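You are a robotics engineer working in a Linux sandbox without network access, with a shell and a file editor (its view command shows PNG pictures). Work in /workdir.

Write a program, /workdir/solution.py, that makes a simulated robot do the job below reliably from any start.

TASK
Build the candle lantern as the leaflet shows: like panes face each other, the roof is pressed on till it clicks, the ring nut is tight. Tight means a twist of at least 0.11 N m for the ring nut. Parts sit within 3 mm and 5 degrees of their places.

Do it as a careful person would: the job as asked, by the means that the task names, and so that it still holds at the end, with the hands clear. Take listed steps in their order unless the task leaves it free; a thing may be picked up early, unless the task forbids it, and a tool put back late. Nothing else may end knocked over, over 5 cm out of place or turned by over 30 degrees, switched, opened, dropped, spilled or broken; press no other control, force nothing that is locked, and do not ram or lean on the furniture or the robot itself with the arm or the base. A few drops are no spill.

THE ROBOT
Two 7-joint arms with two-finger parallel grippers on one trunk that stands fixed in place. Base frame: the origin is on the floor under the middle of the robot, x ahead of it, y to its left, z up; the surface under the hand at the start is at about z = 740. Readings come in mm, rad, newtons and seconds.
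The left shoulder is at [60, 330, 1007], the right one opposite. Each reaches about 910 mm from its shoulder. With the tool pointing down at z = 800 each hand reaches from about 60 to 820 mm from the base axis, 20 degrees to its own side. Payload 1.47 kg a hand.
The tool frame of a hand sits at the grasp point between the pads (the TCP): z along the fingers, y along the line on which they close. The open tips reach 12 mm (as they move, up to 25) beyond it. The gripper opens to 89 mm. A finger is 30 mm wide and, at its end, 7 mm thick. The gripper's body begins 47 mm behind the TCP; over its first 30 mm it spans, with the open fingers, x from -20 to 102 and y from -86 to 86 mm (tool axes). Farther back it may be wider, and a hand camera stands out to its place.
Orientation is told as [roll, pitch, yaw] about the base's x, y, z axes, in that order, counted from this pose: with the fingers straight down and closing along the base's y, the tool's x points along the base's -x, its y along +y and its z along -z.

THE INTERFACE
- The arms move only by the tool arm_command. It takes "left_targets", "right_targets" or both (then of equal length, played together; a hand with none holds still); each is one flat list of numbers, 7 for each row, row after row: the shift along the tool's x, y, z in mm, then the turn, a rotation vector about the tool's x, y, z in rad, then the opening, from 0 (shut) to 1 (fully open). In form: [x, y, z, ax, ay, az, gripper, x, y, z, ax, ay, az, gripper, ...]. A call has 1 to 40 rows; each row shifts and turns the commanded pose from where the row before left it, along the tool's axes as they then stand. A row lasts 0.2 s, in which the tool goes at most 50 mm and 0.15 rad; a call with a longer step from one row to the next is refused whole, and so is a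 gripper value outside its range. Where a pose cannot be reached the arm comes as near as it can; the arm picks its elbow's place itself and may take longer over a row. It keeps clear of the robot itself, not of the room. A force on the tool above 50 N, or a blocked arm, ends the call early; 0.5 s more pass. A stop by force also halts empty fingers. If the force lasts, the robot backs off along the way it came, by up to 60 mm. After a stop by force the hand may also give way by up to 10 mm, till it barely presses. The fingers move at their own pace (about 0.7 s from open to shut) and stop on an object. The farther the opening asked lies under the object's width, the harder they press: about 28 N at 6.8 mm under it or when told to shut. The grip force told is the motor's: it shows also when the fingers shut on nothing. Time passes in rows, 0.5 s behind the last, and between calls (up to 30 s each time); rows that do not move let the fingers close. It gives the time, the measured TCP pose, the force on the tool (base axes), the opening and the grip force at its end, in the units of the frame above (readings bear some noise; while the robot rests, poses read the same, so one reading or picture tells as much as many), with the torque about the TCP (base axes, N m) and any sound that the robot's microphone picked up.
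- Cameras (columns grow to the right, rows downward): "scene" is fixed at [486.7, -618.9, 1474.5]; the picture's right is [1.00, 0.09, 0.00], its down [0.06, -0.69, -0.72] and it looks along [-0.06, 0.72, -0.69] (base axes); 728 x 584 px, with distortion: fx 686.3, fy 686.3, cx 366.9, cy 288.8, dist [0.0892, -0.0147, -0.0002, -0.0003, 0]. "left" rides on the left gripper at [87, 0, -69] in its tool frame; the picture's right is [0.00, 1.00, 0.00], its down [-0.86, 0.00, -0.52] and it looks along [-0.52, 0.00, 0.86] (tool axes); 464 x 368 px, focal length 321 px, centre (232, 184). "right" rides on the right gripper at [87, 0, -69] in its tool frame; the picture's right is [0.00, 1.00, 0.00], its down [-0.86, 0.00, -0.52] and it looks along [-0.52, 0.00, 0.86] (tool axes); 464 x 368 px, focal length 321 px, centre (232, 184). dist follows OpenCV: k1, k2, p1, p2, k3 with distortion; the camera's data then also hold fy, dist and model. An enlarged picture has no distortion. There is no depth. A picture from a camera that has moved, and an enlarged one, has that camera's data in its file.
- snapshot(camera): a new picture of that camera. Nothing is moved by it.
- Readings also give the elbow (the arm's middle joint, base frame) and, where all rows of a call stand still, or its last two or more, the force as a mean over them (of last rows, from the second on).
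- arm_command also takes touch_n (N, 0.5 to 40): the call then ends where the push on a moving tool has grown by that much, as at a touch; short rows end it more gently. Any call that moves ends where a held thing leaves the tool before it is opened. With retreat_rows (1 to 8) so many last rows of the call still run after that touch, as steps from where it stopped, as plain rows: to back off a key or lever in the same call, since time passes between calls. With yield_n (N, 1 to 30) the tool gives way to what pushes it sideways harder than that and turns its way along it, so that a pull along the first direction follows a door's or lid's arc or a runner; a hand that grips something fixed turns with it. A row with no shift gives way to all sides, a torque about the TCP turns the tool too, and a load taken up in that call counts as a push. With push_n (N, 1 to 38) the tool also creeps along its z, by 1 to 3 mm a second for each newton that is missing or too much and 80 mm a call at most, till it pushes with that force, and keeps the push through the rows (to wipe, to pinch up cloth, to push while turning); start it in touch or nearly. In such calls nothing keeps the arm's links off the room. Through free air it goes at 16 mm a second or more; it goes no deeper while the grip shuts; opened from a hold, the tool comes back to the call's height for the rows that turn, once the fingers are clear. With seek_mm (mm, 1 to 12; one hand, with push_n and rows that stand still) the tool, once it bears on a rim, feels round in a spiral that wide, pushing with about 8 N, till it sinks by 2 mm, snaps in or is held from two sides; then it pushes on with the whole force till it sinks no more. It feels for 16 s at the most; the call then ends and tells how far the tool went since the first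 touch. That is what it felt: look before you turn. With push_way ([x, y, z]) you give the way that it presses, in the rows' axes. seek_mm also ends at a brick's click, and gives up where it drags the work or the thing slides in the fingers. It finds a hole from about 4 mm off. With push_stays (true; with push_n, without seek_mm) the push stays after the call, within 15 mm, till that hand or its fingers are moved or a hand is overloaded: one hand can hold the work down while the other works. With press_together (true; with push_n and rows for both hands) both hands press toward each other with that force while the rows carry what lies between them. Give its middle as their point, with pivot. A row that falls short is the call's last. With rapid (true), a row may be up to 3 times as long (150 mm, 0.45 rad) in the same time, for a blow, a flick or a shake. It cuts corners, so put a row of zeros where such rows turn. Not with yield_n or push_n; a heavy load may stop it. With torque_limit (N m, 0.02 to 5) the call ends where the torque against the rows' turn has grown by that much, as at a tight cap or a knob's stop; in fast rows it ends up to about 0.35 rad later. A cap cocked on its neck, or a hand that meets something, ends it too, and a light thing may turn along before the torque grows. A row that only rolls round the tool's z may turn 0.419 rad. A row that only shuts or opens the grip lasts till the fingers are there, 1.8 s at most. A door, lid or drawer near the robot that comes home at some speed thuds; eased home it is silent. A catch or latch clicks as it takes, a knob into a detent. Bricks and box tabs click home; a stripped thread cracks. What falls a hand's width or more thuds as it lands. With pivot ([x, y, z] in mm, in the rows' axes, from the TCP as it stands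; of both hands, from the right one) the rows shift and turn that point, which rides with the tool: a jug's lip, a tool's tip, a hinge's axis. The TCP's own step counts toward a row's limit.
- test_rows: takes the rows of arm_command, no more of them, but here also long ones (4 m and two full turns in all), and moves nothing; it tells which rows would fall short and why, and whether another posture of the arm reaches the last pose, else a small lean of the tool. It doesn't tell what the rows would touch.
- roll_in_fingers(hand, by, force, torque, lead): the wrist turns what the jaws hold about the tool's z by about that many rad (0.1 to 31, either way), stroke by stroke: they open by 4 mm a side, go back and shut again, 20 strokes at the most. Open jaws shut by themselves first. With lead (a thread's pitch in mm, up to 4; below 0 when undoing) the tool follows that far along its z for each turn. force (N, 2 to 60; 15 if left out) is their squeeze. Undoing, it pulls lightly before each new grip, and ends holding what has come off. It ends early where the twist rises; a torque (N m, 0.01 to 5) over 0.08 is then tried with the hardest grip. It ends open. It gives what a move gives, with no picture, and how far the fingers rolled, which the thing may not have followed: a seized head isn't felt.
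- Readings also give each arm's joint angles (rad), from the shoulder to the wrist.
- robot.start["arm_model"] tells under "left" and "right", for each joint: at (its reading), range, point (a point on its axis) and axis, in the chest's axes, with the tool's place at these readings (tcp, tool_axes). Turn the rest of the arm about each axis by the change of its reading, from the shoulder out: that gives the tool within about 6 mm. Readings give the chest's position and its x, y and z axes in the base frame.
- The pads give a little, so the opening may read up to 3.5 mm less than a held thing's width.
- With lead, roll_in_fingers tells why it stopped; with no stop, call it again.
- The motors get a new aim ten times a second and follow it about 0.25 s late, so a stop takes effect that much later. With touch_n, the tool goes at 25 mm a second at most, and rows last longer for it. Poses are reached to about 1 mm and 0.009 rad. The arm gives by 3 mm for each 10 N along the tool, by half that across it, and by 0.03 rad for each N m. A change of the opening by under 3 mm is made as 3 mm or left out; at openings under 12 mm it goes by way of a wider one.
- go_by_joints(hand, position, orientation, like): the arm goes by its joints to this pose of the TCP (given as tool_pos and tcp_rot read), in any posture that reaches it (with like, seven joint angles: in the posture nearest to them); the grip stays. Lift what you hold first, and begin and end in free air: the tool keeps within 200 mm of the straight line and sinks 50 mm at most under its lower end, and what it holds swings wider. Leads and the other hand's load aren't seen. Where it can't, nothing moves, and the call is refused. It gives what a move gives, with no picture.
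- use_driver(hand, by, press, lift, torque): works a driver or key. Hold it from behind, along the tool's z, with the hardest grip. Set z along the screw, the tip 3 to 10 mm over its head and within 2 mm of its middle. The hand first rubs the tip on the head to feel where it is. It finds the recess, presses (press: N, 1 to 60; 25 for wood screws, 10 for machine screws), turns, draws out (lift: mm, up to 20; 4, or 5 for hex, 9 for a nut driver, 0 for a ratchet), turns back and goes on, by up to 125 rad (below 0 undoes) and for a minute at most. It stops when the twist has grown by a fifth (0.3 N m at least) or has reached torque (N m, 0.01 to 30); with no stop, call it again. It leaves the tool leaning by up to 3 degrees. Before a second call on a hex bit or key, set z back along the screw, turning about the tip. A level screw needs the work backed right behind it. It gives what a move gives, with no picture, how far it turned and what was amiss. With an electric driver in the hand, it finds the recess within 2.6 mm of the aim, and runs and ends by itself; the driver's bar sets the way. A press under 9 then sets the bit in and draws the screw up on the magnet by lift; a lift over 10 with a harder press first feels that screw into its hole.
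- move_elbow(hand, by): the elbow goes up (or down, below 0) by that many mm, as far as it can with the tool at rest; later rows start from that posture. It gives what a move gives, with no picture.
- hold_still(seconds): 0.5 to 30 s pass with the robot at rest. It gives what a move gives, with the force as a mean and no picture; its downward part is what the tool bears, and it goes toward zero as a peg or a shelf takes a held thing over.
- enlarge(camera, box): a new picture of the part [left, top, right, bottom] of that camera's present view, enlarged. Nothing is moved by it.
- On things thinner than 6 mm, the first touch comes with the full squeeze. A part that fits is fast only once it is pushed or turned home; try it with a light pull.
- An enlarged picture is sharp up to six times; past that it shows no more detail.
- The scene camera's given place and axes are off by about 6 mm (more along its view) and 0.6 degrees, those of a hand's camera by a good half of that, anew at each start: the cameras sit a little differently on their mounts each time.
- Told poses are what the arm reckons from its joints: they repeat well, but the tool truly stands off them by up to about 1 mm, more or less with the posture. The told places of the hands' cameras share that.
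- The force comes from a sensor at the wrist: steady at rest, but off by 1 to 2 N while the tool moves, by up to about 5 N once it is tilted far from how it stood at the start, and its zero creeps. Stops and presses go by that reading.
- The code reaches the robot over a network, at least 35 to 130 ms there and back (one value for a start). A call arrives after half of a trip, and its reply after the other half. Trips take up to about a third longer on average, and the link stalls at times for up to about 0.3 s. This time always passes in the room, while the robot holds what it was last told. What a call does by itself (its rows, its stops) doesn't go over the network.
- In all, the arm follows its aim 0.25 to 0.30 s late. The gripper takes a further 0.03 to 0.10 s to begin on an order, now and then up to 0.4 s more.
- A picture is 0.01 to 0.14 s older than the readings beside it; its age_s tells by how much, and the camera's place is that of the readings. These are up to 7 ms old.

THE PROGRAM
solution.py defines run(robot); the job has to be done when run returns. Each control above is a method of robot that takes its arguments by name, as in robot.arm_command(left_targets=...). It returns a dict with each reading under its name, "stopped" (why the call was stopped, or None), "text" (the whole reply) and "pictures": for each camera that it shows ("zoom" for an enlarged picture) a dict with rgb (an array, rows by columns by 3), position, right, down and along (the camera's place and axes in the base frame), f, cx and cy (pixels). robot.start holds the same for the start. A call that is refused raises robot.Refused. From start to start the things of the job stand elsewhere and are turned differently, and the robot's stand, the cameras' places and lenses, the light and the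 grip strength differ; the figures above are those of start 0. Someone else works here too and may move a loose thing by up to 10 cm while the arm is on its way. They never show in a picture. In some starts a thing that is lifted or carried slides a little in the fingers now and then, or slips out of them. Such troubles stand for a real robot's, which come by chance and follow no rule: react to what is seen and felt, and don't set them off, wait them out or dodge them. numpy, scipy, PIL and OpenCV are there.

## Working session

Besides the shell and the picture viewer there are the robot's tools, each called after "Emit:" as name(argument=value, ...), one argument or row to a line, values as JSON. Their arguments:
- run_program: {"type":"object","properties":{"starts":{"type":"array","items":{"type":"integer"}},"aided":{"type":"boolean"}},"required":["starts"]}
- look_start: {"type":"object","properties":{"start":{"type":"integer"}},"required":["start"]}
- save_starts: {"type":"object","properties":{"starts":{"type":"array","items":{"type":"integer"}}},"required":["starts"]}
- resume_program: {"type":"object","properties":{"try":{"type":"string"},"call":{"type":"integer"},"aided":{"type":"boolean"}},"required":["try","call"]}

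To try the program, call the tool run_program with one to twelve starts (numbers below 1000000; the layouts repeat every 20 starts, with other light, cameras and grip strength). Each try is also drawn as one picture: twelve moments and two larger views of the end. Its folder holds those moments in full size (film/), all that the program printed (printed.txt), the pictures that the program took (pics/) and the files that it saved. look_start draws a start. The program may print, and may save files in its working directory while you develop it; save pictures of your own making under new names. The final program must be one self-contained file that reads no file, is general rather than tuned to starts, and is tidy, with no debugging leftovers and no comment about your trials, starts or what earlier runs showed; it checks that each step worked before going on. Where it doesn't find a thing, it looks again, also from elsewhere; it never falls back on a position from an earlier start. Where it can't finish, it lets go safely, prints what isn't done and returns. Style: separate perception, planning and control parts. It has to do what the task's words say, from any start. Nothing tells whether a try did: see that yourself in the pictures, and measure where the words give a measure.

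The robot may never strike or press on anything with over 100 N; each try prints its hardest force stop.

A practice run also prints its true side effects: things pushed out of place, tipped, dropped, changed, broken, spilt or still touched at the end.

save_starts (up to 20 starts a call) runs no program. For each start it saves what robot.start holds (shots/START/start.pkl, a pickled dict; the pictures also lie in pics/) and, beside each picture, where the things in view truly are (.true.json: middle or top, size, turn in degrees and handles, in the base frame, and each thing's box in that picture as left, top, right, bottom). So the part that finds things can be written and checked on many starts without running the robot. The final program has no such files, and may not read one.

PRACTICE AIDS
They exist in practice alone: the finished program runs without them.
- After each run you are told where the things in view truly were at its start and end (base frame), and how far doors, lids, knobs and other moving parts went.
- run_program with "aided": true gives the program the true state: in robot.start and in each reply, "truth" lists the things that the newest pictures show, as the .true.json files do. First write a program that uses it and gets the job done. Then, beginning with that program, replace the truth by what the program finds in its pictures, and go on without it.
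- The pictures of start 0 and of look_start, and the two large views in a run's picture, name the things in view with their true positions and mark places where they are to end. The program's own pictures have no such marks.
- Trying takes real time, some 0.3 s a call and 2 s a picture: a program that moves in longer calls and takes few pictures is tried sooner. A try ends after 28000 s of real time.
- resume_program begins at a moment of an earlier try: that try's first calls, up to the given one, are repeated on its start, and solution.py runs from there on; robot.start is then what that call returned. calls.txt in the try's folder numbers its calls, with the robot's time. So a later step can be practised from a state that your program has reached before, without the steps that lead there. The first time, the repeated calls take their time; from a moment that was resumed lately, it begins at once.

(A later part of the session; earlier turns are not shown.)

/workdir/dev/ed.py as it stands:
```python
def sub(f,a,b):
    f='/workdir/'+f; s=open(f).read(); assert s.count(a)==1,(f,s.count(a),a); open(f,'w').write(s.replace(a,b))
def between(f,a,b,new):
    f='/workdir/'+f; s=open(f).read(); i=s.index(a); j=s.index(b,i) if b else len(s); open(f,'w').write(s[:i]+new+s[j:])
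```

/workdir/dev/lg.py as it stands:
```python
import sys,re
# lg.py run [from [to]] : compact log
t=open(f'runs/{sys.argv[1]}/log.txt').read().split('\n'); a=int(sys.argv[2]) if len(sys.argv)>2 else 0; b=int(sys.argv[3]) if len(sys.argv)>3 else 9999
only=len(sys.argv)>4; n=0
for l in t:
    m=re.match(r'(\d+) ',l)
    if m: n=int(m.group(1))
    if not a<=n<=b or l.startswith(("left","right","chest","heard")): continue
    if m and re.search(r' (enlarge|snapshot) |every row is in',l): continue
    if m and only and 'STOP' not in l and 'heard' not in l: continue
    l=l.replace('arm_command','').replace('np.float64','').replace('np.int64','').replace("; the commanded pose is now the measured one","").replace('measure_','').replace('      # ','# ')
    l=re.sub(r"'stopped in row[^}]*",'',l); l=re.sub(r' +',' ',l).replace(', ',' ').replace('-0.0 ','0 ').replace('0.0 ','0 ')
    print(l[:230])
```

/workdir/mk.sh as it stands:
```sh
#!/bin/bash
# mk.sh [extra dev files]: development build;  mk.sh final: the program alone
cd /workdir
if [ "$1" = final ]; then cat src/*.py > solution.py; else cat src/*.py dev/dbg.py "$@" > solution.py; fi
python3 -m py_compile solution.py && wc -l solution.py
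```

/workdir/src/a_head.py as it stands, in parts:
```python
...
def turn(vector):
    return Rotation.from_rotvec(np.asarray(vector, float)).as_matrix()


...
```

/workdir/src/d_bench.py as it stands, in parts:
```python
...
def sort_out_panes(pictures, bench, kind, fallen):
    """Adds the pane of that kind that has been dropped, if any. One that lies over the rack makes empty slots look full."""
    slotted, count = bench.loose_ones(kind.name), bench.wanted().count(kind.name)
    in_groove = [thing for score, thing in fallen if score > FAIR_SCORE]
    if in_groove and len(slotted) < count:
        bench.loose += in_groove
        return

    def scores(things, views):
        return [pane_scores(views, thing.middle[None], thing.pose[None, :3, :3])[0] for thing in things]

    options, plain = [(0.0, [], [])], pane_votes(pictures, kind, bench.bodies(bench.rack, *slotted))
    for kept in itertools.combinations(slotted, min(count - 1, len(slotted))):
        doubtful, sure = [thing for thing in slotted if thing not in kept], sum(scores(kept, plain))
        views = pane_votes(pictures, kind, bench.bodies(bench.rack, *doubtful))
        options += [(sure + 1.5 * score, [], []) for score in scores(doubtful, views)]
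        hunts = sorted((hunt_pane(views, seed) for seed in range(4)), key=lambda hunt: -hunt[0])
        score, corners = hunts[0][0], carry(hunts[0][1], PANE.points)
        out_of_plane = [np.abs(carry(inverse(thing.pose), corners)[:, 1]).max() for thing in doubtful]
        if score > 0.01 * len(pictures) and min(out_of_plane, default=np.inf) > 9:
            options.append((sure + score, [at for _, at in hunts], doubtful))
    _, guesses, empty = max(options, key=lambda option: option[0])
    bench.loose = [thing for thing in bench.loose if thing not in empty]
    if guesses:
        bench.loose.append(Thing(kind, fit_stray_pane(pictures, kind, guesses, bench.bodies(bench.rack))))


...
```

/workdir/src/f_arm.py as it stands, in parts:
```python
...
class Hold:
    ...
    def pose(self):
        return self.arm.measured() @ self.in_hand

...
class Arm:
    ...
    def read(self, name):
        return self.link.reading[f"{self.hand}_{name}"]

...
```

```bash
cd /workdir && sed -i 's/min(out_of_plane, default=np.inf) > 9:/min(out_of_plane, default=np.inf) > 14:/' src/d_bench.py && cat > /tmp/ed7.py <<'EOF'
exec(open('/workdir/dev/ed.py').read())
between('src/b_solid.py','ASKEW = [','''

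# `symmetry`''','''ASKEW = ([pose((0, aside, 18)) for aside in (-12, -6, 6, 12)] + [pose(axes=turn(lean * X)) for lean in (-0.04, 0.04)] +
         [pose(side * (41.5 - 18 / np.tan(angle)) * X, turn(-side * angle * Y)) @ pose(side * 38.5 * X)
          for angle in np.radians([12.5, 14, 16, 18, 21, 24, 28]) for side in (1, -1)])''')
EOF
python3 /tmp/ed7.py && grep -n -B1 -A4 "^ASKEW" src/b_solid.py && ./mk.sh && grep -n "within" src/*.py | cut -c1-170
```

```text
72-# How a pane that has slid back down may stand: beside its slot, leaning in it, or cocked with its lower edge on its end.
73:ASKEW = ([pose((0, aside, 18)) for aside in (-12, -6, 6, 12)] + [pose(axes=turn(lean * X)) for lean in (-0.04, 0.04)] +
74-         [pose(side * (41.5 - 18 / np.tan(angle)) * X, turn(-side * angle * Y)) @ pose(side * 38.5 * X)
75-          for angle in np.radians([12.5, 14, 16, 18, 21, 24, 28]) for side in (1, -1)])
76-
77-# `symmetry` is the turn after which the upright part looks the same, 0 for a round one; `rests` are its poses on the
2069 solution.py
src/c_vision.py:181:    that ends within `tolerance` (mm) of an edge.
src/c_vision.py:366:    """The poses on the table, within the robot's reach, that best explain the pictures, as (score, pose), best first."""
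src/d_bench.py:43:    """Something seen on the bench. `within` is "slot" for a pane in the rack, "lantern" for a part that fell into that."""
src/d_bench.py:45:    def __init__(self, kind, at, within=None):
src/d_bench.py:46:        self.kind, self.pose, self.within = kind, at, within
src/d_bench.py:260:    names = [thing.kind.name for thing in bench.loose if thing.kind.solid is not PANE or thing.within == "slot"]
src/d_bench.py:267:    if solid is PANE and thing.within == "lantern":
src/d_bench.py:272:    in_rack = thing.within == "slot"
src/d_bench.py:279:    spread = (5, 5, 3 if thing.within == "lantern" else 0.7, 0, 0, 0.15 if thing.kind.symmetry or thing.lying else 0)
src/e_plan.py:199:    """The middles of a few bare patches of table, well within both arms' reach, with room for a part and a hand."""
src/g_job.py:72:            if len(due.rests) > 1 and not thing.within:
src/g_job.py:186:        things = [thing for thing in things if thing.within != "slot"] or things
src/g_job.py:193:        relay = not thing.within and plan_relay(self.hands.arms, self.bench, thing)
```

Emit:
run_program(
  starts=[1060,1061,1063,1065,1066,1067,1069,1070,1071,1074,1076,1079],
  aided=true,
)

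```text
start 1060: the program ran to its end; ended at 638 s after 358 calls; force stops 0; side effects: none; picture: runs/050_start1060/film.png
truly, at the start (base frame, mm): lantern frame middle [506.0, 11.0, 794.0], turned 123.0 degrees; votive cup middle [387.0, 96.0, 754.0], turned -173.0 degrees; votive candle middle [357.0, 21.0, 767.0], turned 155.0 degrees; orange glass pane middle [474.0, 288.0, 792.0], turned 0.0 degrees; green glass pane middle [474.0, 184.0, 792.0], turned 0.0 degrees; orange glass pane middle [474.0, 236.0, 792.0], turned 0.0 degrees; green glass pane middle [474.0, 132.0, 792.0], turned 0.0 degrees; copper cowl middle [334.0, -99.0, 746.0], turned 159.0 degrees; lantern roof middle [455.0, -146.0, 778.0], turned 173.0 degrees; ring nut middle [303.0, -190.0, 748.0], turned -139.0 degrees; leaflet middle [771.0, -38.0, 873.0], turned -73.0 degrees
truly, at the end (base frame, mm): lantern frame middle [508.0, 10.0, 794.0], turned 120.0 degrees; orange glass pane middle [532.0, -30.0, 798.0], turned -150.0 degrees; green glass pane middle [469.0, -13.0, 798.0], turned 120.0 degrees; copper cowl middle [509.0, 11.0, 902.0], turned 130.0 degrees; lantern roof middle [508.0, 10.0, 878.0], turned 120.0 degrees; ring nut middle [508.0, 10.0, 930.0], turned -103.0 degrees
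[352] The ring nut is tightened to 0.23 N m.
[358] The lantern is built.

start 1061: the program ran to its end; ended at 654 s after 382 calls; force stops 0; side effects: none; picture: runs/050_start1061/film.png
truly, at the start (base frame, mm): lantern frame middle [435.0, -139.0, 794.0], turned 112.0 degrees; votive cup middle [336.0, 177.0, 754.0], turned -31.0 degrees; votive candle middle [321.0, 78.0, 767.0], turned -43.0 degrees; orange glass pane middle [424.0, 188.0, 792.0], turned 0.0 degrees; green glass pane middle [424.0, 84.0, 792.0], turned 0.0 degrees; orange glass pane middle [424.0, 136.0, 792.0], turned 0.0 degrees; green glass pane middle [424.0, 32.0, 792.0], turned 0.0 degrees; copper cowl middle [292.0, -8.0, 746.0], turned 16.0 degrees; lantern roof middle [280.0, -227.0, 778.0], turned 4.0 degrees; ring nut middle [445.0, -314.0, 748.0], turned -160.0 degrees; leaflet middle [673.0, -64.0, 873.0], turned -96.0 degrees
truly, at the end (base frame, mm): lantern frame middle [437.0, -140.0, 794.0], turned 110.0 degrees; votive cup middle [437.0, -140.0, 760.0], turned -11.0 degrees; green glass pane middle [394.0, -155.0, 798.0], turned -70.0 degrees; copper cowl middle [436.0, -140.0, 902.0], turned -39.0 degrees; lantern roof middle [437.0, -140.0, 878.0], turned 20.0 degrees; ring nut middle [437.0, -140.0, 930.0], turned -118.0 degrees
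[376] The ring nut is tightened to 0.22 N m.
[382] The lantern is built.

start 1063: the program ran to its end; ended at 713 s after 429 calls; force stops 0; side effects: none; picture: runs/050_start1063/film.png
truly, at the start (base frame, mm): lantern frame middle [574.0, -32.0, 794.0], turned 168.0 degrees; votive cup middle [610.0, 171.0, 754.0], turned 102.0 degrees; votive candle middle [395.0, -165.0, 767.0], turned -73.0 degrees; orange glass pane middle [524.0, 238.0, 792.0], turned 0.0 degrees; green glass pane middle [524.0, 134.0, 792.0], turned 0.0 degrees; orange glass pane middle [524.0, 186.0, 792.0], turned 0.0 degrees; green glass pane middle [524.0, 82.0, 792.0], turned 0.0 degrees; copper cowl middle [487.0, -214.0, 746.0], turned 100.0 degrees; lantern roof middle [404.0, -10.0, 778.0], turned 112.0 degrees; ring nut middle [498.0, -322.0, 748.0], turned -113.0 degrees
truly, at the end (base frame, mm): lantern frame middle [577.0, -33.0, 794.0], turned 165.0 degrees; orange glass pane middle [533.0, -21.0, 798.0], turned 75.0 degrees; green glass pane middle [589.0, 11.0, 798.0], turned -15.0 degrees; green glass pane middle [565.0, -77.0, 798.0], turned -15.0 degrees; copper cowl middle [577.0, -33.0, 902.0], turned 59.0 degrees; lantern roof middle [577.0, -33.0, 878.0], turned 165.0 degrees; ring nut middle [577.0, -33.0, 930.0], turned -106.0 degrees
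[218] Looking again, as the part slipped out of the fingers.
[423] The ring nut is tightened to 0.25 N m.
[429] The lantern is built.

start 1065: the program ran to its end; ended at 644 s after 364 calls; force stops 0; side effects: none; picture: runs/050_start1065/film.png
truly, at the start (base frame, mm): lantern frame middle [362.0, 71.0, 794.0], turned -99.0 degrees; votive cup middle [564.0, 456.0, 754.0], turned -9.0 degrees; votive candle middle [576.0, 268.0, 767.0], turned 41.0 degrees; orange glass pane middle [474.0, 338.0, 792.0], turned 0.0 degrees; green glass pane middle [474.0, 234.0, 792.0], turned 0.0 degrees; orange glass pane middle [474.0, 286.0, 792.0], turned 0.0 degrees; green glass pane middle [474.0, 182.0, 792.0], turned 0.0 degrees; copper cowl middle [453.0, -72.0, 746.0], turned 117.0 degrees; ring nut middle [588.0, 89.0, 748.0], turned -139.0 degrees; leaflet middle [773.0, 12.0, 873.0], turned -78.0 degrees
truly, at the end (base frame, mm): lantern frame middle [364.0, 71.0, 794.0], turned -101.0 degrees; votive cup middle [364.0, 71.0, 760.0], turned -111.0 degrees; votive candle middle [364.0, 71.0, 776.0], turned -152.0 degrees; orange glass pane middle [372.0, 116.0, 798.0], turned 169.0 degrees; green glass pane middle [319.0, 79.0, 798.0], turned 79.0 degrees; green glass pane middle [409.0, 62.0, 798.0], turned 79.0 degrees; copper cowl middle [364.0, 71.0, 902.0], turned 121.0 degrees; lantern roof middle [364.0, 71.0, 878.0], turned -11.0 degrees; ring nut middle [364.0, 71.0, 930.0], turned -121.0 degrees
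[358] The ring nut is tightened to 0.24 N m.
[364] The lantern is built.

start 1066: the program ran to its end; ended at 661 s after 380 calls; force stops 0; side effects: none; picture: runs/050_start1066/film.png
truly, at the start (base frame, mm): lantern frame middle [443.0, -34.0, 794.0], turned 170.0 degrees; votive cup middle [339.0, 108.0, 754.0], turned -108.0 degrees; votive candle middle [391.0, 295.0, 767.0], turned -77.0 degrees; orange glass pane middle [424.0, 238.0, 792.0], turned 0.0 degrees; green glass pane middle [424.0, 134.0, 792.0], turned 0.0 degrees; orange glass pane middle [424.0, 186.0, 792.0], turned 0.0 degrees; green glass pane middle [424.0, 82.0, 792.0], turned 0.0 degrees; copper cowl middle [368.0, -379.0, 746.0], turned -91.0 degrees; lantern roof middle [462.0, -247.0, 778.0], turned 12.0 degrees; ring nut middle [237.0, 160.0, 748.0], turned 178.0 degrees; leaflet middle [730.0, 1.0, 873.0], turned -102.0 degrees
truly, at the end (base frame, mm): lantern frame middle [443.0, -34.0, 794.0], turned 170.0 degrees; votive cup middle [443.0, -34.0, 760.0], turned -119.0 degrees; votive candle middle [444.0, -35.0, 776.0], turned -178.0 degrees; orange glass pane middle [398.0, -26.0, 798.0], turned 80.0 degrees; green glass pane middle [435.0, -79.0, 798.0], turned -11.0 degrees; orange glass pane middle [488.0, -43.0, 798.0], turned 80.0 degrees; green glass pane middle [451.0, 11.0, 798.0], turned -11.0 degrees; copper cowl middle [443.0, -34.0, 902.0], turned -26.0 degrees; lantern roof middle [443.0, -34.0, 878.0], turned 80.0 degrees; ring nut middle [443.0, -34.0, 930.0], turned 145.0 degrees
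[157] Looking again, as the fingers closed to 34.6 mm, not on the roof.
[374] The ring nut is tightened to 0.23 N m.
[380] The lantern is built.

start 1067: the program ran to its end; ended at 703 s after 402 calls; force stops 0; side effects: none; picture: runs/050_start1067/film.png
truly, at the start (base frame, mm): lantern frame middle [531.0, 140.0, 794.0], turned 72.0 degrees; votive cup middle [395.0, 56.0, 754.0], turned -175.0 degrees; votive candle middle [306.0, 332.0, 767.0], turned -41.0 degrees; orange glass pane middle [474.0, 388.0, 792.0], turned 0.0 degrees; green glass pane middle [474.0, 284.0, 792.0], turned 0.0 degrees; orange glass pane middle [474.0, 336.0, 792.0], turned 0.0 degrees; green glass pane middle [474.0, 232.0, 792.0], turned 0.0 degrees; copper cowl middle [396.0, 157.0, 746.0], turned 71.0 degrees; lantern roof middle [512.0, -51.0, 778.0], turned 2.0 degrees; ring nut middle [302.0, -39.0, 748.0], turned 95.0 degrees; leaflet middle [757.0, 65.0, 873.0], turned -96.0 degrees
truly, at the end (base frame, mm): lantern frame middle [533.0, 140.0, 794.0], turned 70.0 degrees; votive cup middle [533.0, 140.0, 760.0], turned -135.0 degrees; votive candle middle [533.0, 140.0, 776.0], turned -46.0 degrees; orange glass pane middle [490.0, 155.0, 798.0], turned -110.0 degrees; green glass pane middle [518.0, 97.0, 798.0], turned 160.0 degrees; orange glass pane middle [576.0, 124.0, 798.0], turned -110.0 degrees; green glass pane middle [549.0, 183.0, 798.0], turned 160.0 degrees; copper cowl middle [533.0, 140.0, 902.0], turned 125.0 degrees; lantern roof middle [533.0, 140.0, 878.0], turned 70.0 degrees; ring nut middle [533.0, 140.0, 930.0], turned -90.0 degrees
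[82] Looking again, as the part slipped out of the fingers.
[396] The ring nut is tightened to 0.24 N m.
[402] The lantern is built.

start 1069: the program ran to its end; ended at 595 s after 352 calls; force stops 0; side effects: none; picture: runs/050_start1069/film.png
truly, at the start (base frame, mm): lantern frame middle [471.0, 151.0, 794.0], turned 1.0 degrees; votive cup middle [477.0, 432.0, 754.0], turned 22.0 degrees; votive candle middle [427.0, 302.0, 767.0], turned 120.0 degrees; orange glass pane middle [524.0, 388.0, 792.0], turned 0.0 degrees; green glass pane middle [524.0, 284.0, 792.0], turned 0.0 degrees; orange glass pane middle [524.0, 336.0, 792.0], turned 0.0 degrees; green glass pane middle [524.0, 232.0, 792.0], turned 0.0 degrees; copper cowl middle [354.0, -12.0, 746.0], turned 155.0 degrees; lantern roof middle [516.0, -39.0, 778.0], turned -9.0 degrees; ring nut middle [493.0, -219.0, 748.0], turned -178.0 degrees
truly, at the end (base frame, mm): lantern frame middle [474.0, 153.0, 794.0], turned -3.0 degrees; votive cup middle [474.0, 154.0, 760.0], turned -176.0 degrees; votive candle middle [474.0, 154.0, 776.0], turned -168.0 degrees; orange glass pane middle [428.0, 155.0, 798.0], turned -93.0 degrees; green glass pane middle [472.0, 107.0, 798.0], turned 177.0 degrees; green glass pane middle [476.0, 199.0, 798.0], turned -3.0 degrees; copper cowl middle [474.0, 153.0, 902.0], turned -134.0 degrees; lantern roof middle [474.0, 153.0, 878.0], turned -3.0 degrees; ring nut middle [474.0, 153.0, 930.0], turned -94.0 degrees
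[346] The ring nut is tightened to 0.23 N m.
[352] The lantern is built.

start 1070: the program ran to its end; ended at 646 s after 353 calls; force stops 0; side effects: none; picture: runs/050_start1070/film.png
truly, at the start (base frame, mm): lantern frame middle [335.0, -62.0, 794.0], turned -166.0 degrees; votive cup middle [321.0, -280.0, 754.0], turned -64.0 degrees; votive candle middle [440.0, -49.0, 767.0], turned -164.0 degrees; orange glass pane middle [424.0, 238.0, 792.0], turned 0.0 degrees; green glass pane middle [424.0, 134.0, 792.0], turned 0.0 degrees; orange glass pane middle [424.0, 186.0, 792.0], turned 0.0 degrees; green glass pane middle [424.0, 82.0, 792.0], turned 0.0 degrees; copper cowl middle [350.0, -181.0, 746.0], turned -81.0 degrees; lantern roof middle [570.0, -222.0, 778.0], turned -87.0 degrees; ring nut middle [470.0, -283.0, 748.0], turned 120.0 degrees; leaflet middle [757.0, -23.0, 873.0], turned -91.0 degrees
truly, at the end (base frame, mm): lantern frame middle [333.0, -67.0, 794.0], turned -168.0 degrees; votive candle middle [334.0, -67.0, 776.0], turned 13.0 degrees; orange glass pane middle [324.0, -23.0, 798.0], turned 12.0 degrees; green glass pane middle [378.0, -57.0, 798.0], turned -78.0 degrees; orange glass pane middle [343.0, -113.0, 798.0], turned 12.0 degrees; green glass pane middle [288.0, -77.0, 798.0], turned -78.0 degrees; copper cowl middle [333.0, -67.0, 902.0], turned 96.0 degrees; lantern roof middle [333.0, -67.0, 878.0], turned 12.0 degrees; ring nut middle [333.0, -67.0, 930.0], turned -124.0 degrees
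[347] The ring nut is tightened to 0.26 N m.
[353] The lantern is built.

start 1071: the program ran to its end; ended at 621 s after 356 calls; force stops 0; side effects: none; picture: runs/050_start1071/film.png
truly, at the start (base frame, mm): lantern frame middle [479.0, -18.0, 794.0], turned 4.0 degrees; votive cup middle [338.0, 53.0, 754.0], turned -171.0 degrees; votive candle middle [381.0, 283.0, 767.0], turned -122.0 degrees; orange glass pane middle [424.0, 238.0, 792.0], turned 0.0 degrees; green glass pane middle [424.0, 134.0, 792.0], turned 0.0 degrees; orange glass pane middle [424.0, 186.0, 792.0], turned 0.0 degrees; green glass pane middle [424.0, 82.0, 792.0], turned 0.0 degrees; copper cowl middle [359.0, -173.0, 746.0], turned -139.0 degrees; lantern roof middle [405.0, -414.0, 778.0], turned -113.0 degrees; leaflet middle [708.0, 61.0, 873.0], turned -107.0 degrees
truly, at the end (base frame, mm): lantern frame middle [479.0, -18.0, 794.0], turned 2.0 degrees; votive cup middle [479.0, -18.0, 760.0], turned 160.0 degrees; votive candle middle [480.0, -18.0, 776.0], turned 150.0 degrees; green glass pane middle [434.0, -19.0, 798.0], turned 92.0 degrees; green glass pane middle [525.0, -16.0, 798.0], turned 92.0 degrees; copper cowl middle [479.0, -17.0, 902.0], turned 178.0 degrees; lantern roof middle [479.0, -18.0, 878.0], turned 2.0 degrees; ring nut middle [479.0, -18.0, 930.0], turned 141.0 degrees
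[350] The ring nut is tightened to 0.24 N m.
[356] The lantern is built.

start 1074: the program ran to its end; ended at 935 s after 559 calls; force stops 0; side effects: none; picture: runs/050_start1074/film.png
truly, at the start (base frame, mm): lantern frame middle [461.0, 28.0, 794.0], turned 4.0 degrees; votive cup middle [364.0, 188.0, 754.0], turned 60.0 degrees; votive candle middle [600.0, 131.0, 767.0], turned -82.0 degrees; orange glass pane middle [474.0, 338.0, 792.0], turned 0.0 degrees; green glass pane middle [474.0, 234.0, 792.0], turned 0.0 degrees; orange glass pane middle [474.0, 286.0, 792.0], turned 0.0 degrees; green glass pane middle [474.0, 182.0, 792.0], turned 0.0 degrees; copper cowl middle [343.0, -5.0, 746.0], turned -122.0 degrees; lantern roof middle [400.0, -184.0, 778.0], turned 131.0 degrees; ring nut middle [542.0, -88.0, 748.0], turned 81.0 degrees; leaflet middle [776.0, -41.0, 873.0], turned -93.0 degrees
truly, at the end (base frame, mm): lantern frame middle [451.0, 32.0, 794.0], turned -3.0 degrees; orange glass pane middle [453.0, 77.0, 798.0], turned 177.0 degrees; green glass pane middle [405.0, 34.0, 798.0], turned 87.0 degrees; copper cowl middle [450.0, 32.0, 902.0], turned -85.0 degrees; lantern roof middle [451.0, 32.0, 878.0], turned 177.0 degrees; ring nut middle [451.0, 32.0, 930.0], turned -110.0 degrees
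[140] Looking again, as the orange pane does not go home.
[237] Looking again, as the part slipped out of the fingers.
[265] Looking again, as the part slipped out of the fingers.
[553] The ring nut is tightened to 0.26 N m.
[559] The lantern is built.

start 1076: the program ran to its end; ended at 635 s after 358 calls; force stops 0; side effects: none; picture: runs/050_start1076/film.png
truly, at the start (base frame, mm): lantern frame middle [553.0, -12.0, 794.0], turned -70.0 degrees; votive cup middle [406.0, -162.0, 754.0], turned 113.0 degrees; votive candle middle [394.0, 139.0, 767.0], turned -56.0 degrees; orange glass pane middle [474.0, 238.0, 792.0], turned 0.0 degrees; green glass pane middle [474.0, 134.0, 792.0], turned 0.0 degrees; orange glass pane middle [474.0, 186.0, 792.0], turned 0.0 degrees; green glass pane middle [474.0, 82.0, 792.0], turned 0.0 degrees; copper cowl middle [358.0, 50.0, 746.0], turned 21.0 degrees; lantern roof middle [559.0, -230.0, 778.0], turned 108.0 degrees; ring nut middle [313.0, -261.0, 748.0], turned -34.0 degrees; leaflet middle [756.0, -138.0, 873.0], turned -89.0 degrees
truly, at the end (base frame, mm): lantern frame middle [554.0, -10.0, 794.0], turned -73.0 degrees; votive cup middle [554.0, -10.0, 760.0], turned 176.0 degrees; votive candle middle [554.0, -10.0, 776.0], turned -39.0 degrees; orange glass pane middle [510.0, -24.0, 798.0], turned 107.0 degrees; green glass pane middle [567.0, -54.0, 798.0], turned 17.0 degrees; green glass pane middle [540.0, 34.0, 798.0], turned 17.0 degrees; copper cowl middle [553.0, -10.0, 902.0], turned -37.0 degrees; lantern roof middle [554.0, -10.0, 878.0], turned 107.0 degrees; ring nut middle [554.0, -10.0, 930.0], turned 149.0 degrees
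[352] The ring nut is tightened to 0.24 N m.
[358] The lantern is built.

start 1079: the program ran to its end; ended at 707 s after 411 calls; force stops 0; side effects: none; picture: runs/050_start1079/film.png
truly, at the start (base frame, mm): lantern frame middle [437.0, -159.0, 794.0], turned 177.0 degrees; votive cup middle [415.0, 339.0, 754.0], turned -48.0 degrees; votive candle middle [237.0, 16.0, 767.0], turned -1.0 degrees; orange glass pane middle [424.0, 238.0, 792.0], turned 0.0 degrees; green glass pane middle [424.0, 134.0, 792.0], turned 0.0 degrees; orange glass pane middle [424.0, 186.0, 792.0], turned 0.0 degrees; green glass pane middle [424.0, 82.0, 792.0], turned 0.0 degrees; copper cowl middle [415.0, -8.0, 746.0], turned -158.0 degrees; lantern roof middle [300.0, -317.0, 778.0], turned 89.0 degrees; ring nut middle [330.0, -166.0, 748.0], turned -109.0 degrees; leaflet middle [703.0, 46.0, 873.0], turned -85.0 degrees
truly, at the end (base frame, mm): lantern frame middle [438.0, -158.0, 794.0], turned 175.0 degrees; orange glass pane middle [443.0, -112.0, 798.0], turned -4.0 degrees; orange glass pane middle [435.0, -203.0, 798.0], turned -5.0 degrees; green glass pane middle [393.0, -154.0, 798.0], turned -95.0 degrees; copper cowl middle [438.0, -158.0, 902.0], turned 167.0 degrees; lantern roof middle [438.0, -158.0, 878.0], turned 175.0 degrees; ring nut middle [438.0, -158.0, 930.0], turned 143.0 degrees
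[84] Looking again, as the part slipped out of the fingers.
[405] The ring nut is tightened to 0.22 N m.
[411] The lantern is built.
```

```bash
cd /workdir && ls && cat mk.sh && wc -l src/*.py && python3 dev/lg.py 050_start1074 60 140 x | cut -c1-220 | head -120
```

```text
__pycache__
dev
mk.sh
old
pics
runs
shots
solution.py
src
start0
view
#!/bin/bash
# mk.sh [extra dev files]: development build;  mk.sh final: the program alone
cd /workdir
if [ "$1" = final ]; then cat src/*.py > solution.py; else cat src/*.py dev/dbg.py "$@" > solution.py; fi
python3 -m py_compile solution.py && wc -l solution.py
   85 src/a_head.py
  138 src/b_solid.py
  455 src/c_vision.py
  361 src/d_bench.py
  280 src/e_plan.py
  262 src/f_arm.py
  393 src/g_job.py
 1974 total
# fit in_hand pale q0.68 n117 d[ 1.01 -0.1 -2.04] r[ 0. 0.29 -0. ] at[459.99 27.53 881.39] yaw4.6
# fit in_hand pale q0.74 n115 d[ 2.28 -0.02 -1.1 ] r[ 0. 1.92 -0. ] at[460.95 27.69 880.51] yaw4.6
# fit in_hand pale q0.68 n117 d[ 1.01 -0.1 -2.04] r[ 0. 0.29 -0. ] at[459.99 27.53 881.39] yaw4.6
# fit in_hand pale q0.95 n117 d[-0.42 -0.11 -2.29] r[ 0. -1.57 -0. ] at[459.42 27.47 881.68] yaw4.6
# fit in_hand pale q0.43 n117 d[ 0.91 -0.03 -1.86] r[0. 0.49 0. ] at[463.61 27.89 876.35] yaw4.6
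# fit in_hand pale q0.54 n120 d[-1.48 -0.08 0.5 ] r[ 0. -1.97 0. ] at[464.77 27.92 873.91] yaw4.6
# fit in_hand pale q0.64 n122 d[ 0.05 -0.07 1.36] r[ 0. -1.29 -0. ] at[458.82 27.45 873.04] yaw4.6
# fit in_hand pale q0.57 n119 d[-1.33 -0.06 -0.28] r[ 0. -1.33 0. ] at[467.82 28.18 869.92] yaw4.6
# fit in_hand pale q0.40 n121 d[0.27 0.05 0.17] r[-0. -1.39 -0. ] at[462.56 27.86 869.22] yaw4.6
# fit in_hand pale q0.61 n123 d[ 0.19 -0.08 0.67] r[ 0. -0.69 -0. ] at[458.14 27.38 868.75] yaw4.6
# fit in_hand pale q0.42 n120 d[ 0.78 0. -1.94] r[ 0. -0.43 0. ] at[464.77 27.99 866.49] yaw4.6
# fit in_hand pale q0.57 n122 d[ 1.17 -0.07 -2.83] r[0. 0.21 0. ] at[459.89 27.53 867.19] yaw4.6
# fit in_hand pale q0.56 n125 d[ 0.22 -0.12 -2.29] r[ 0. -0.24 -0. ] at[457.64 27.29 866.73] yaw4.6
# fit in_hand pale q0.46 n122 d[ 1.65 0.03 -4.51] r[-0. 1.19 -0. ] at[461.88 27.78 863.95] yaw4.6
# fit in_hand pale q0.52 n127 d[ 1.21 -0.06 0.79] r[0. 0.48 0. ] at[459.5 27.49 858.56] yaw4.6
# fit in_hand pale q0.57 n131 d[ 0.56 -0.07 1.22] r[ 0. 0.75 -0. ] at[456.08 27.2 858.28] yaw4.6
# HELD candle est d[ 0.7 -0.1 -2.3] r[ 0. 2.4 -0. ] | true d[ 2.3 -0.6 3.4] tilt 1 yaw 37
# fit lantern dark q0.90 n313 d[0.08 0.28 0.03] r[ 0. -0. -0.06] at[461.15 28.5 746.33] yaw4.3
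# fit in_hand pale q0.97 n117 d[ 0.49 -0.02 -0.16] r[ 0. -0.56 -0. ] at[461.19 28.67 799.31] yaw4.2
# HELD candle est d[ 1. -0.1 -2.5] r[ 0. 1.9 -0. ] | true d[2.2 0.2 3.8] tilt 2 yaw 38
# fit lantern dark q0.88 n284 d[-0.32 -0.06 -0.06] r[ 0. -0. 0.06] at[460.83 28.44 746.27] yaw4.4
69 84.5 {'touch_n': 5.0} Lx21 [461.5 28.4 806.2] [0 -0.03 0.073] F[0.3 0.1 0.0] T[0.02 0.07 0.01] w33.6/21.2 q[0.5 0.1 -0.1 -2.4] STOP stopped in row 13 (left hand): touch
# STEP lower candle True excess -0.2 xy [ 0.7 -0.2] load [ 0.1 0.4 0.7 -0.01 0.03 0.01]
# STEP settle candle True excess -0.2 xy load [ 0.1 0.4 0.7 -0.01 0.03 0.01]
# ===== orange pane cpu 4
# PLAN orange pane left>left wound 3.1/0.6 room 8/47
# fit thing orange q0.86 n91 d[-0.22 0.51 0.47] r[-0. 0. 0.23] at[469.34 339.01 746.47] yaw0.2
# fit thing orange q0.74 n87 d[ 4.31 -2.14 -0.23] r[ 0. -0. -0.22] at[484.39 339.17 745.77] yaw-0.2
# HELD orange pane est d[ 0. 0. 11.] r[0. 0. 0.] | true d[ 3.2 0.7 13.1] tilt 3 yaw -0
# fit lantern dark q0.87 n324 d[ 0.5 -0.1 -0.49] r[ 0. -0. -0.19] at[461.33 28.34 745.78] yaw4.2
88 118.7 {'touch_n': 5.0} Lx20 [458.6 74.7 845.3] [0 0.012 0.073] F[1.2 -0.4 -1.1] T[0.03 0.2 0.05] w2.9/25.5 q[0.5 0.1 0 -2.5] STOP stopped in row 14 (left hand): touch
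# STEP lower orange pane True excess -1.7 xy [-0.6 0.4] load [ 0.9 -0.3 -0.5 0.01 0.17 0.05]
# STEP settle orange pane True excess -1.7 xy load [ 0.9 -0.3 -0.5 0.01 0.17 0.05]
# ===== orange pane cpu 4
# PLAN orange pane left>left wound 3.2/0.8 room 8/60
# fit thing orange q0.95 n91 d[-0.45 0.55 0.77] r[-0. 0. 0.4] at[469.15 286.64 746.77] yaw0.4
# fit thing orange q0.69 n87 d[ 4.82 -2.41 -0.24] r[ 0. -0. -0.12] at[484.9 286.9 745.76] yaw-0.1
# HELD orange pane est d[0. 0. 7.5] r[0. 0. 0.] | true d[ 4.4 -0.4 0.5] tilt 0 yaw 0
# fit lantern dark q0.95 n350 d[-1.71 1.04 0.4 ] r[ 0. -0. 1.2] at[459.62 29.37 746.18] yaw5.4
# HELD orange pane est d[0. 0. 7.5] r[0. 0. 0.] | true d[3.9 0.4 0.6] tilt 0 yaw -0
# fit lantern dark q0.96 n393 d[ 0.18 -0.05 0.14] r[ 0. -0. -0.05] at[459.8 29.32 746.33] yaw5.3
# STEP lower orange pane False excess -11.6 xy [ 0.5 -0.5] load [ 0.4 -0.6 -0.1 0.03 -0.01 -0.02]
# HELD orange pane est d[0. 0. 7.5] r[0. 0. 0.] | true d[ 4.1 -0. 1.4] tilt 0 yaw -0
# fit lantern dark q0.94 n359 d[-2.1 0.42 0.21] r[ 0. -0. -0.82] at[457.7 29.75 746.54] yaw4.5
# STEP lower orange pane False excess -13.0 xy [0.2 0.1] load [ 0.2 -0.1 -0.2 -0.04 0.01 -0.01]
# HELD orange pane est d[0. 0. 7.5] r[0. 0. 0.] | true d[4.8 0.4 0.5] tilt 0 yaw 0
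# fit lantern dark q0.95 n362 d[-2.76 0.61 -0.19] r[ 0. -0. -0.56] at[454.95 30.36 746.35] yaw3.9
# HELD orange pane est d[0. 0. 7.5] r[0. 0. 0.] | true d[ 4.5 -0.5 0.8] tilt 0 yaw 0
# fit lantern dark q0.96 n392 d[-0.18 -0.02 -0.26] r[ 0. -0. 0.02] at[454.76 30.35 746.09] yaw4.0
# STEP lower orange pane False excess -11.2 xy [-0.5 -0.1] load [ 0.6 -0.1 0.3 -0.04 0. -0.03]
# HELD orange pane est d[0. 0. 7.5] r[0. 0. 0.] | true d[ 4.1 -0.3 1. ] tilt 0 yaw -0
# fit lantern dark q0.94 n362 d[-3.21 0.63 0.1 ] r[ 0. -0. -0.74] at[451.55 30.98 746.18] yaw3.2
# HELD orange pane est d[0. 0. 7.5] r[0. 0. 0.] | true d[4. 0.4 0.7] tilt 0 yaw -0
# fit lantern dark q0.93 n384 d[ 0.03 0.07 -0.06] r[ 0. -0. -0.01] at[451.59 31.04 746.12] yaw3.2
# STEP lower orange pane False excess -12.3 xy [0.3 0.1] load [ 0.5 0.5 0.3 -0.14 0.06 -0.03]
# PRINT Looking again as the orange pane does not go home.
```

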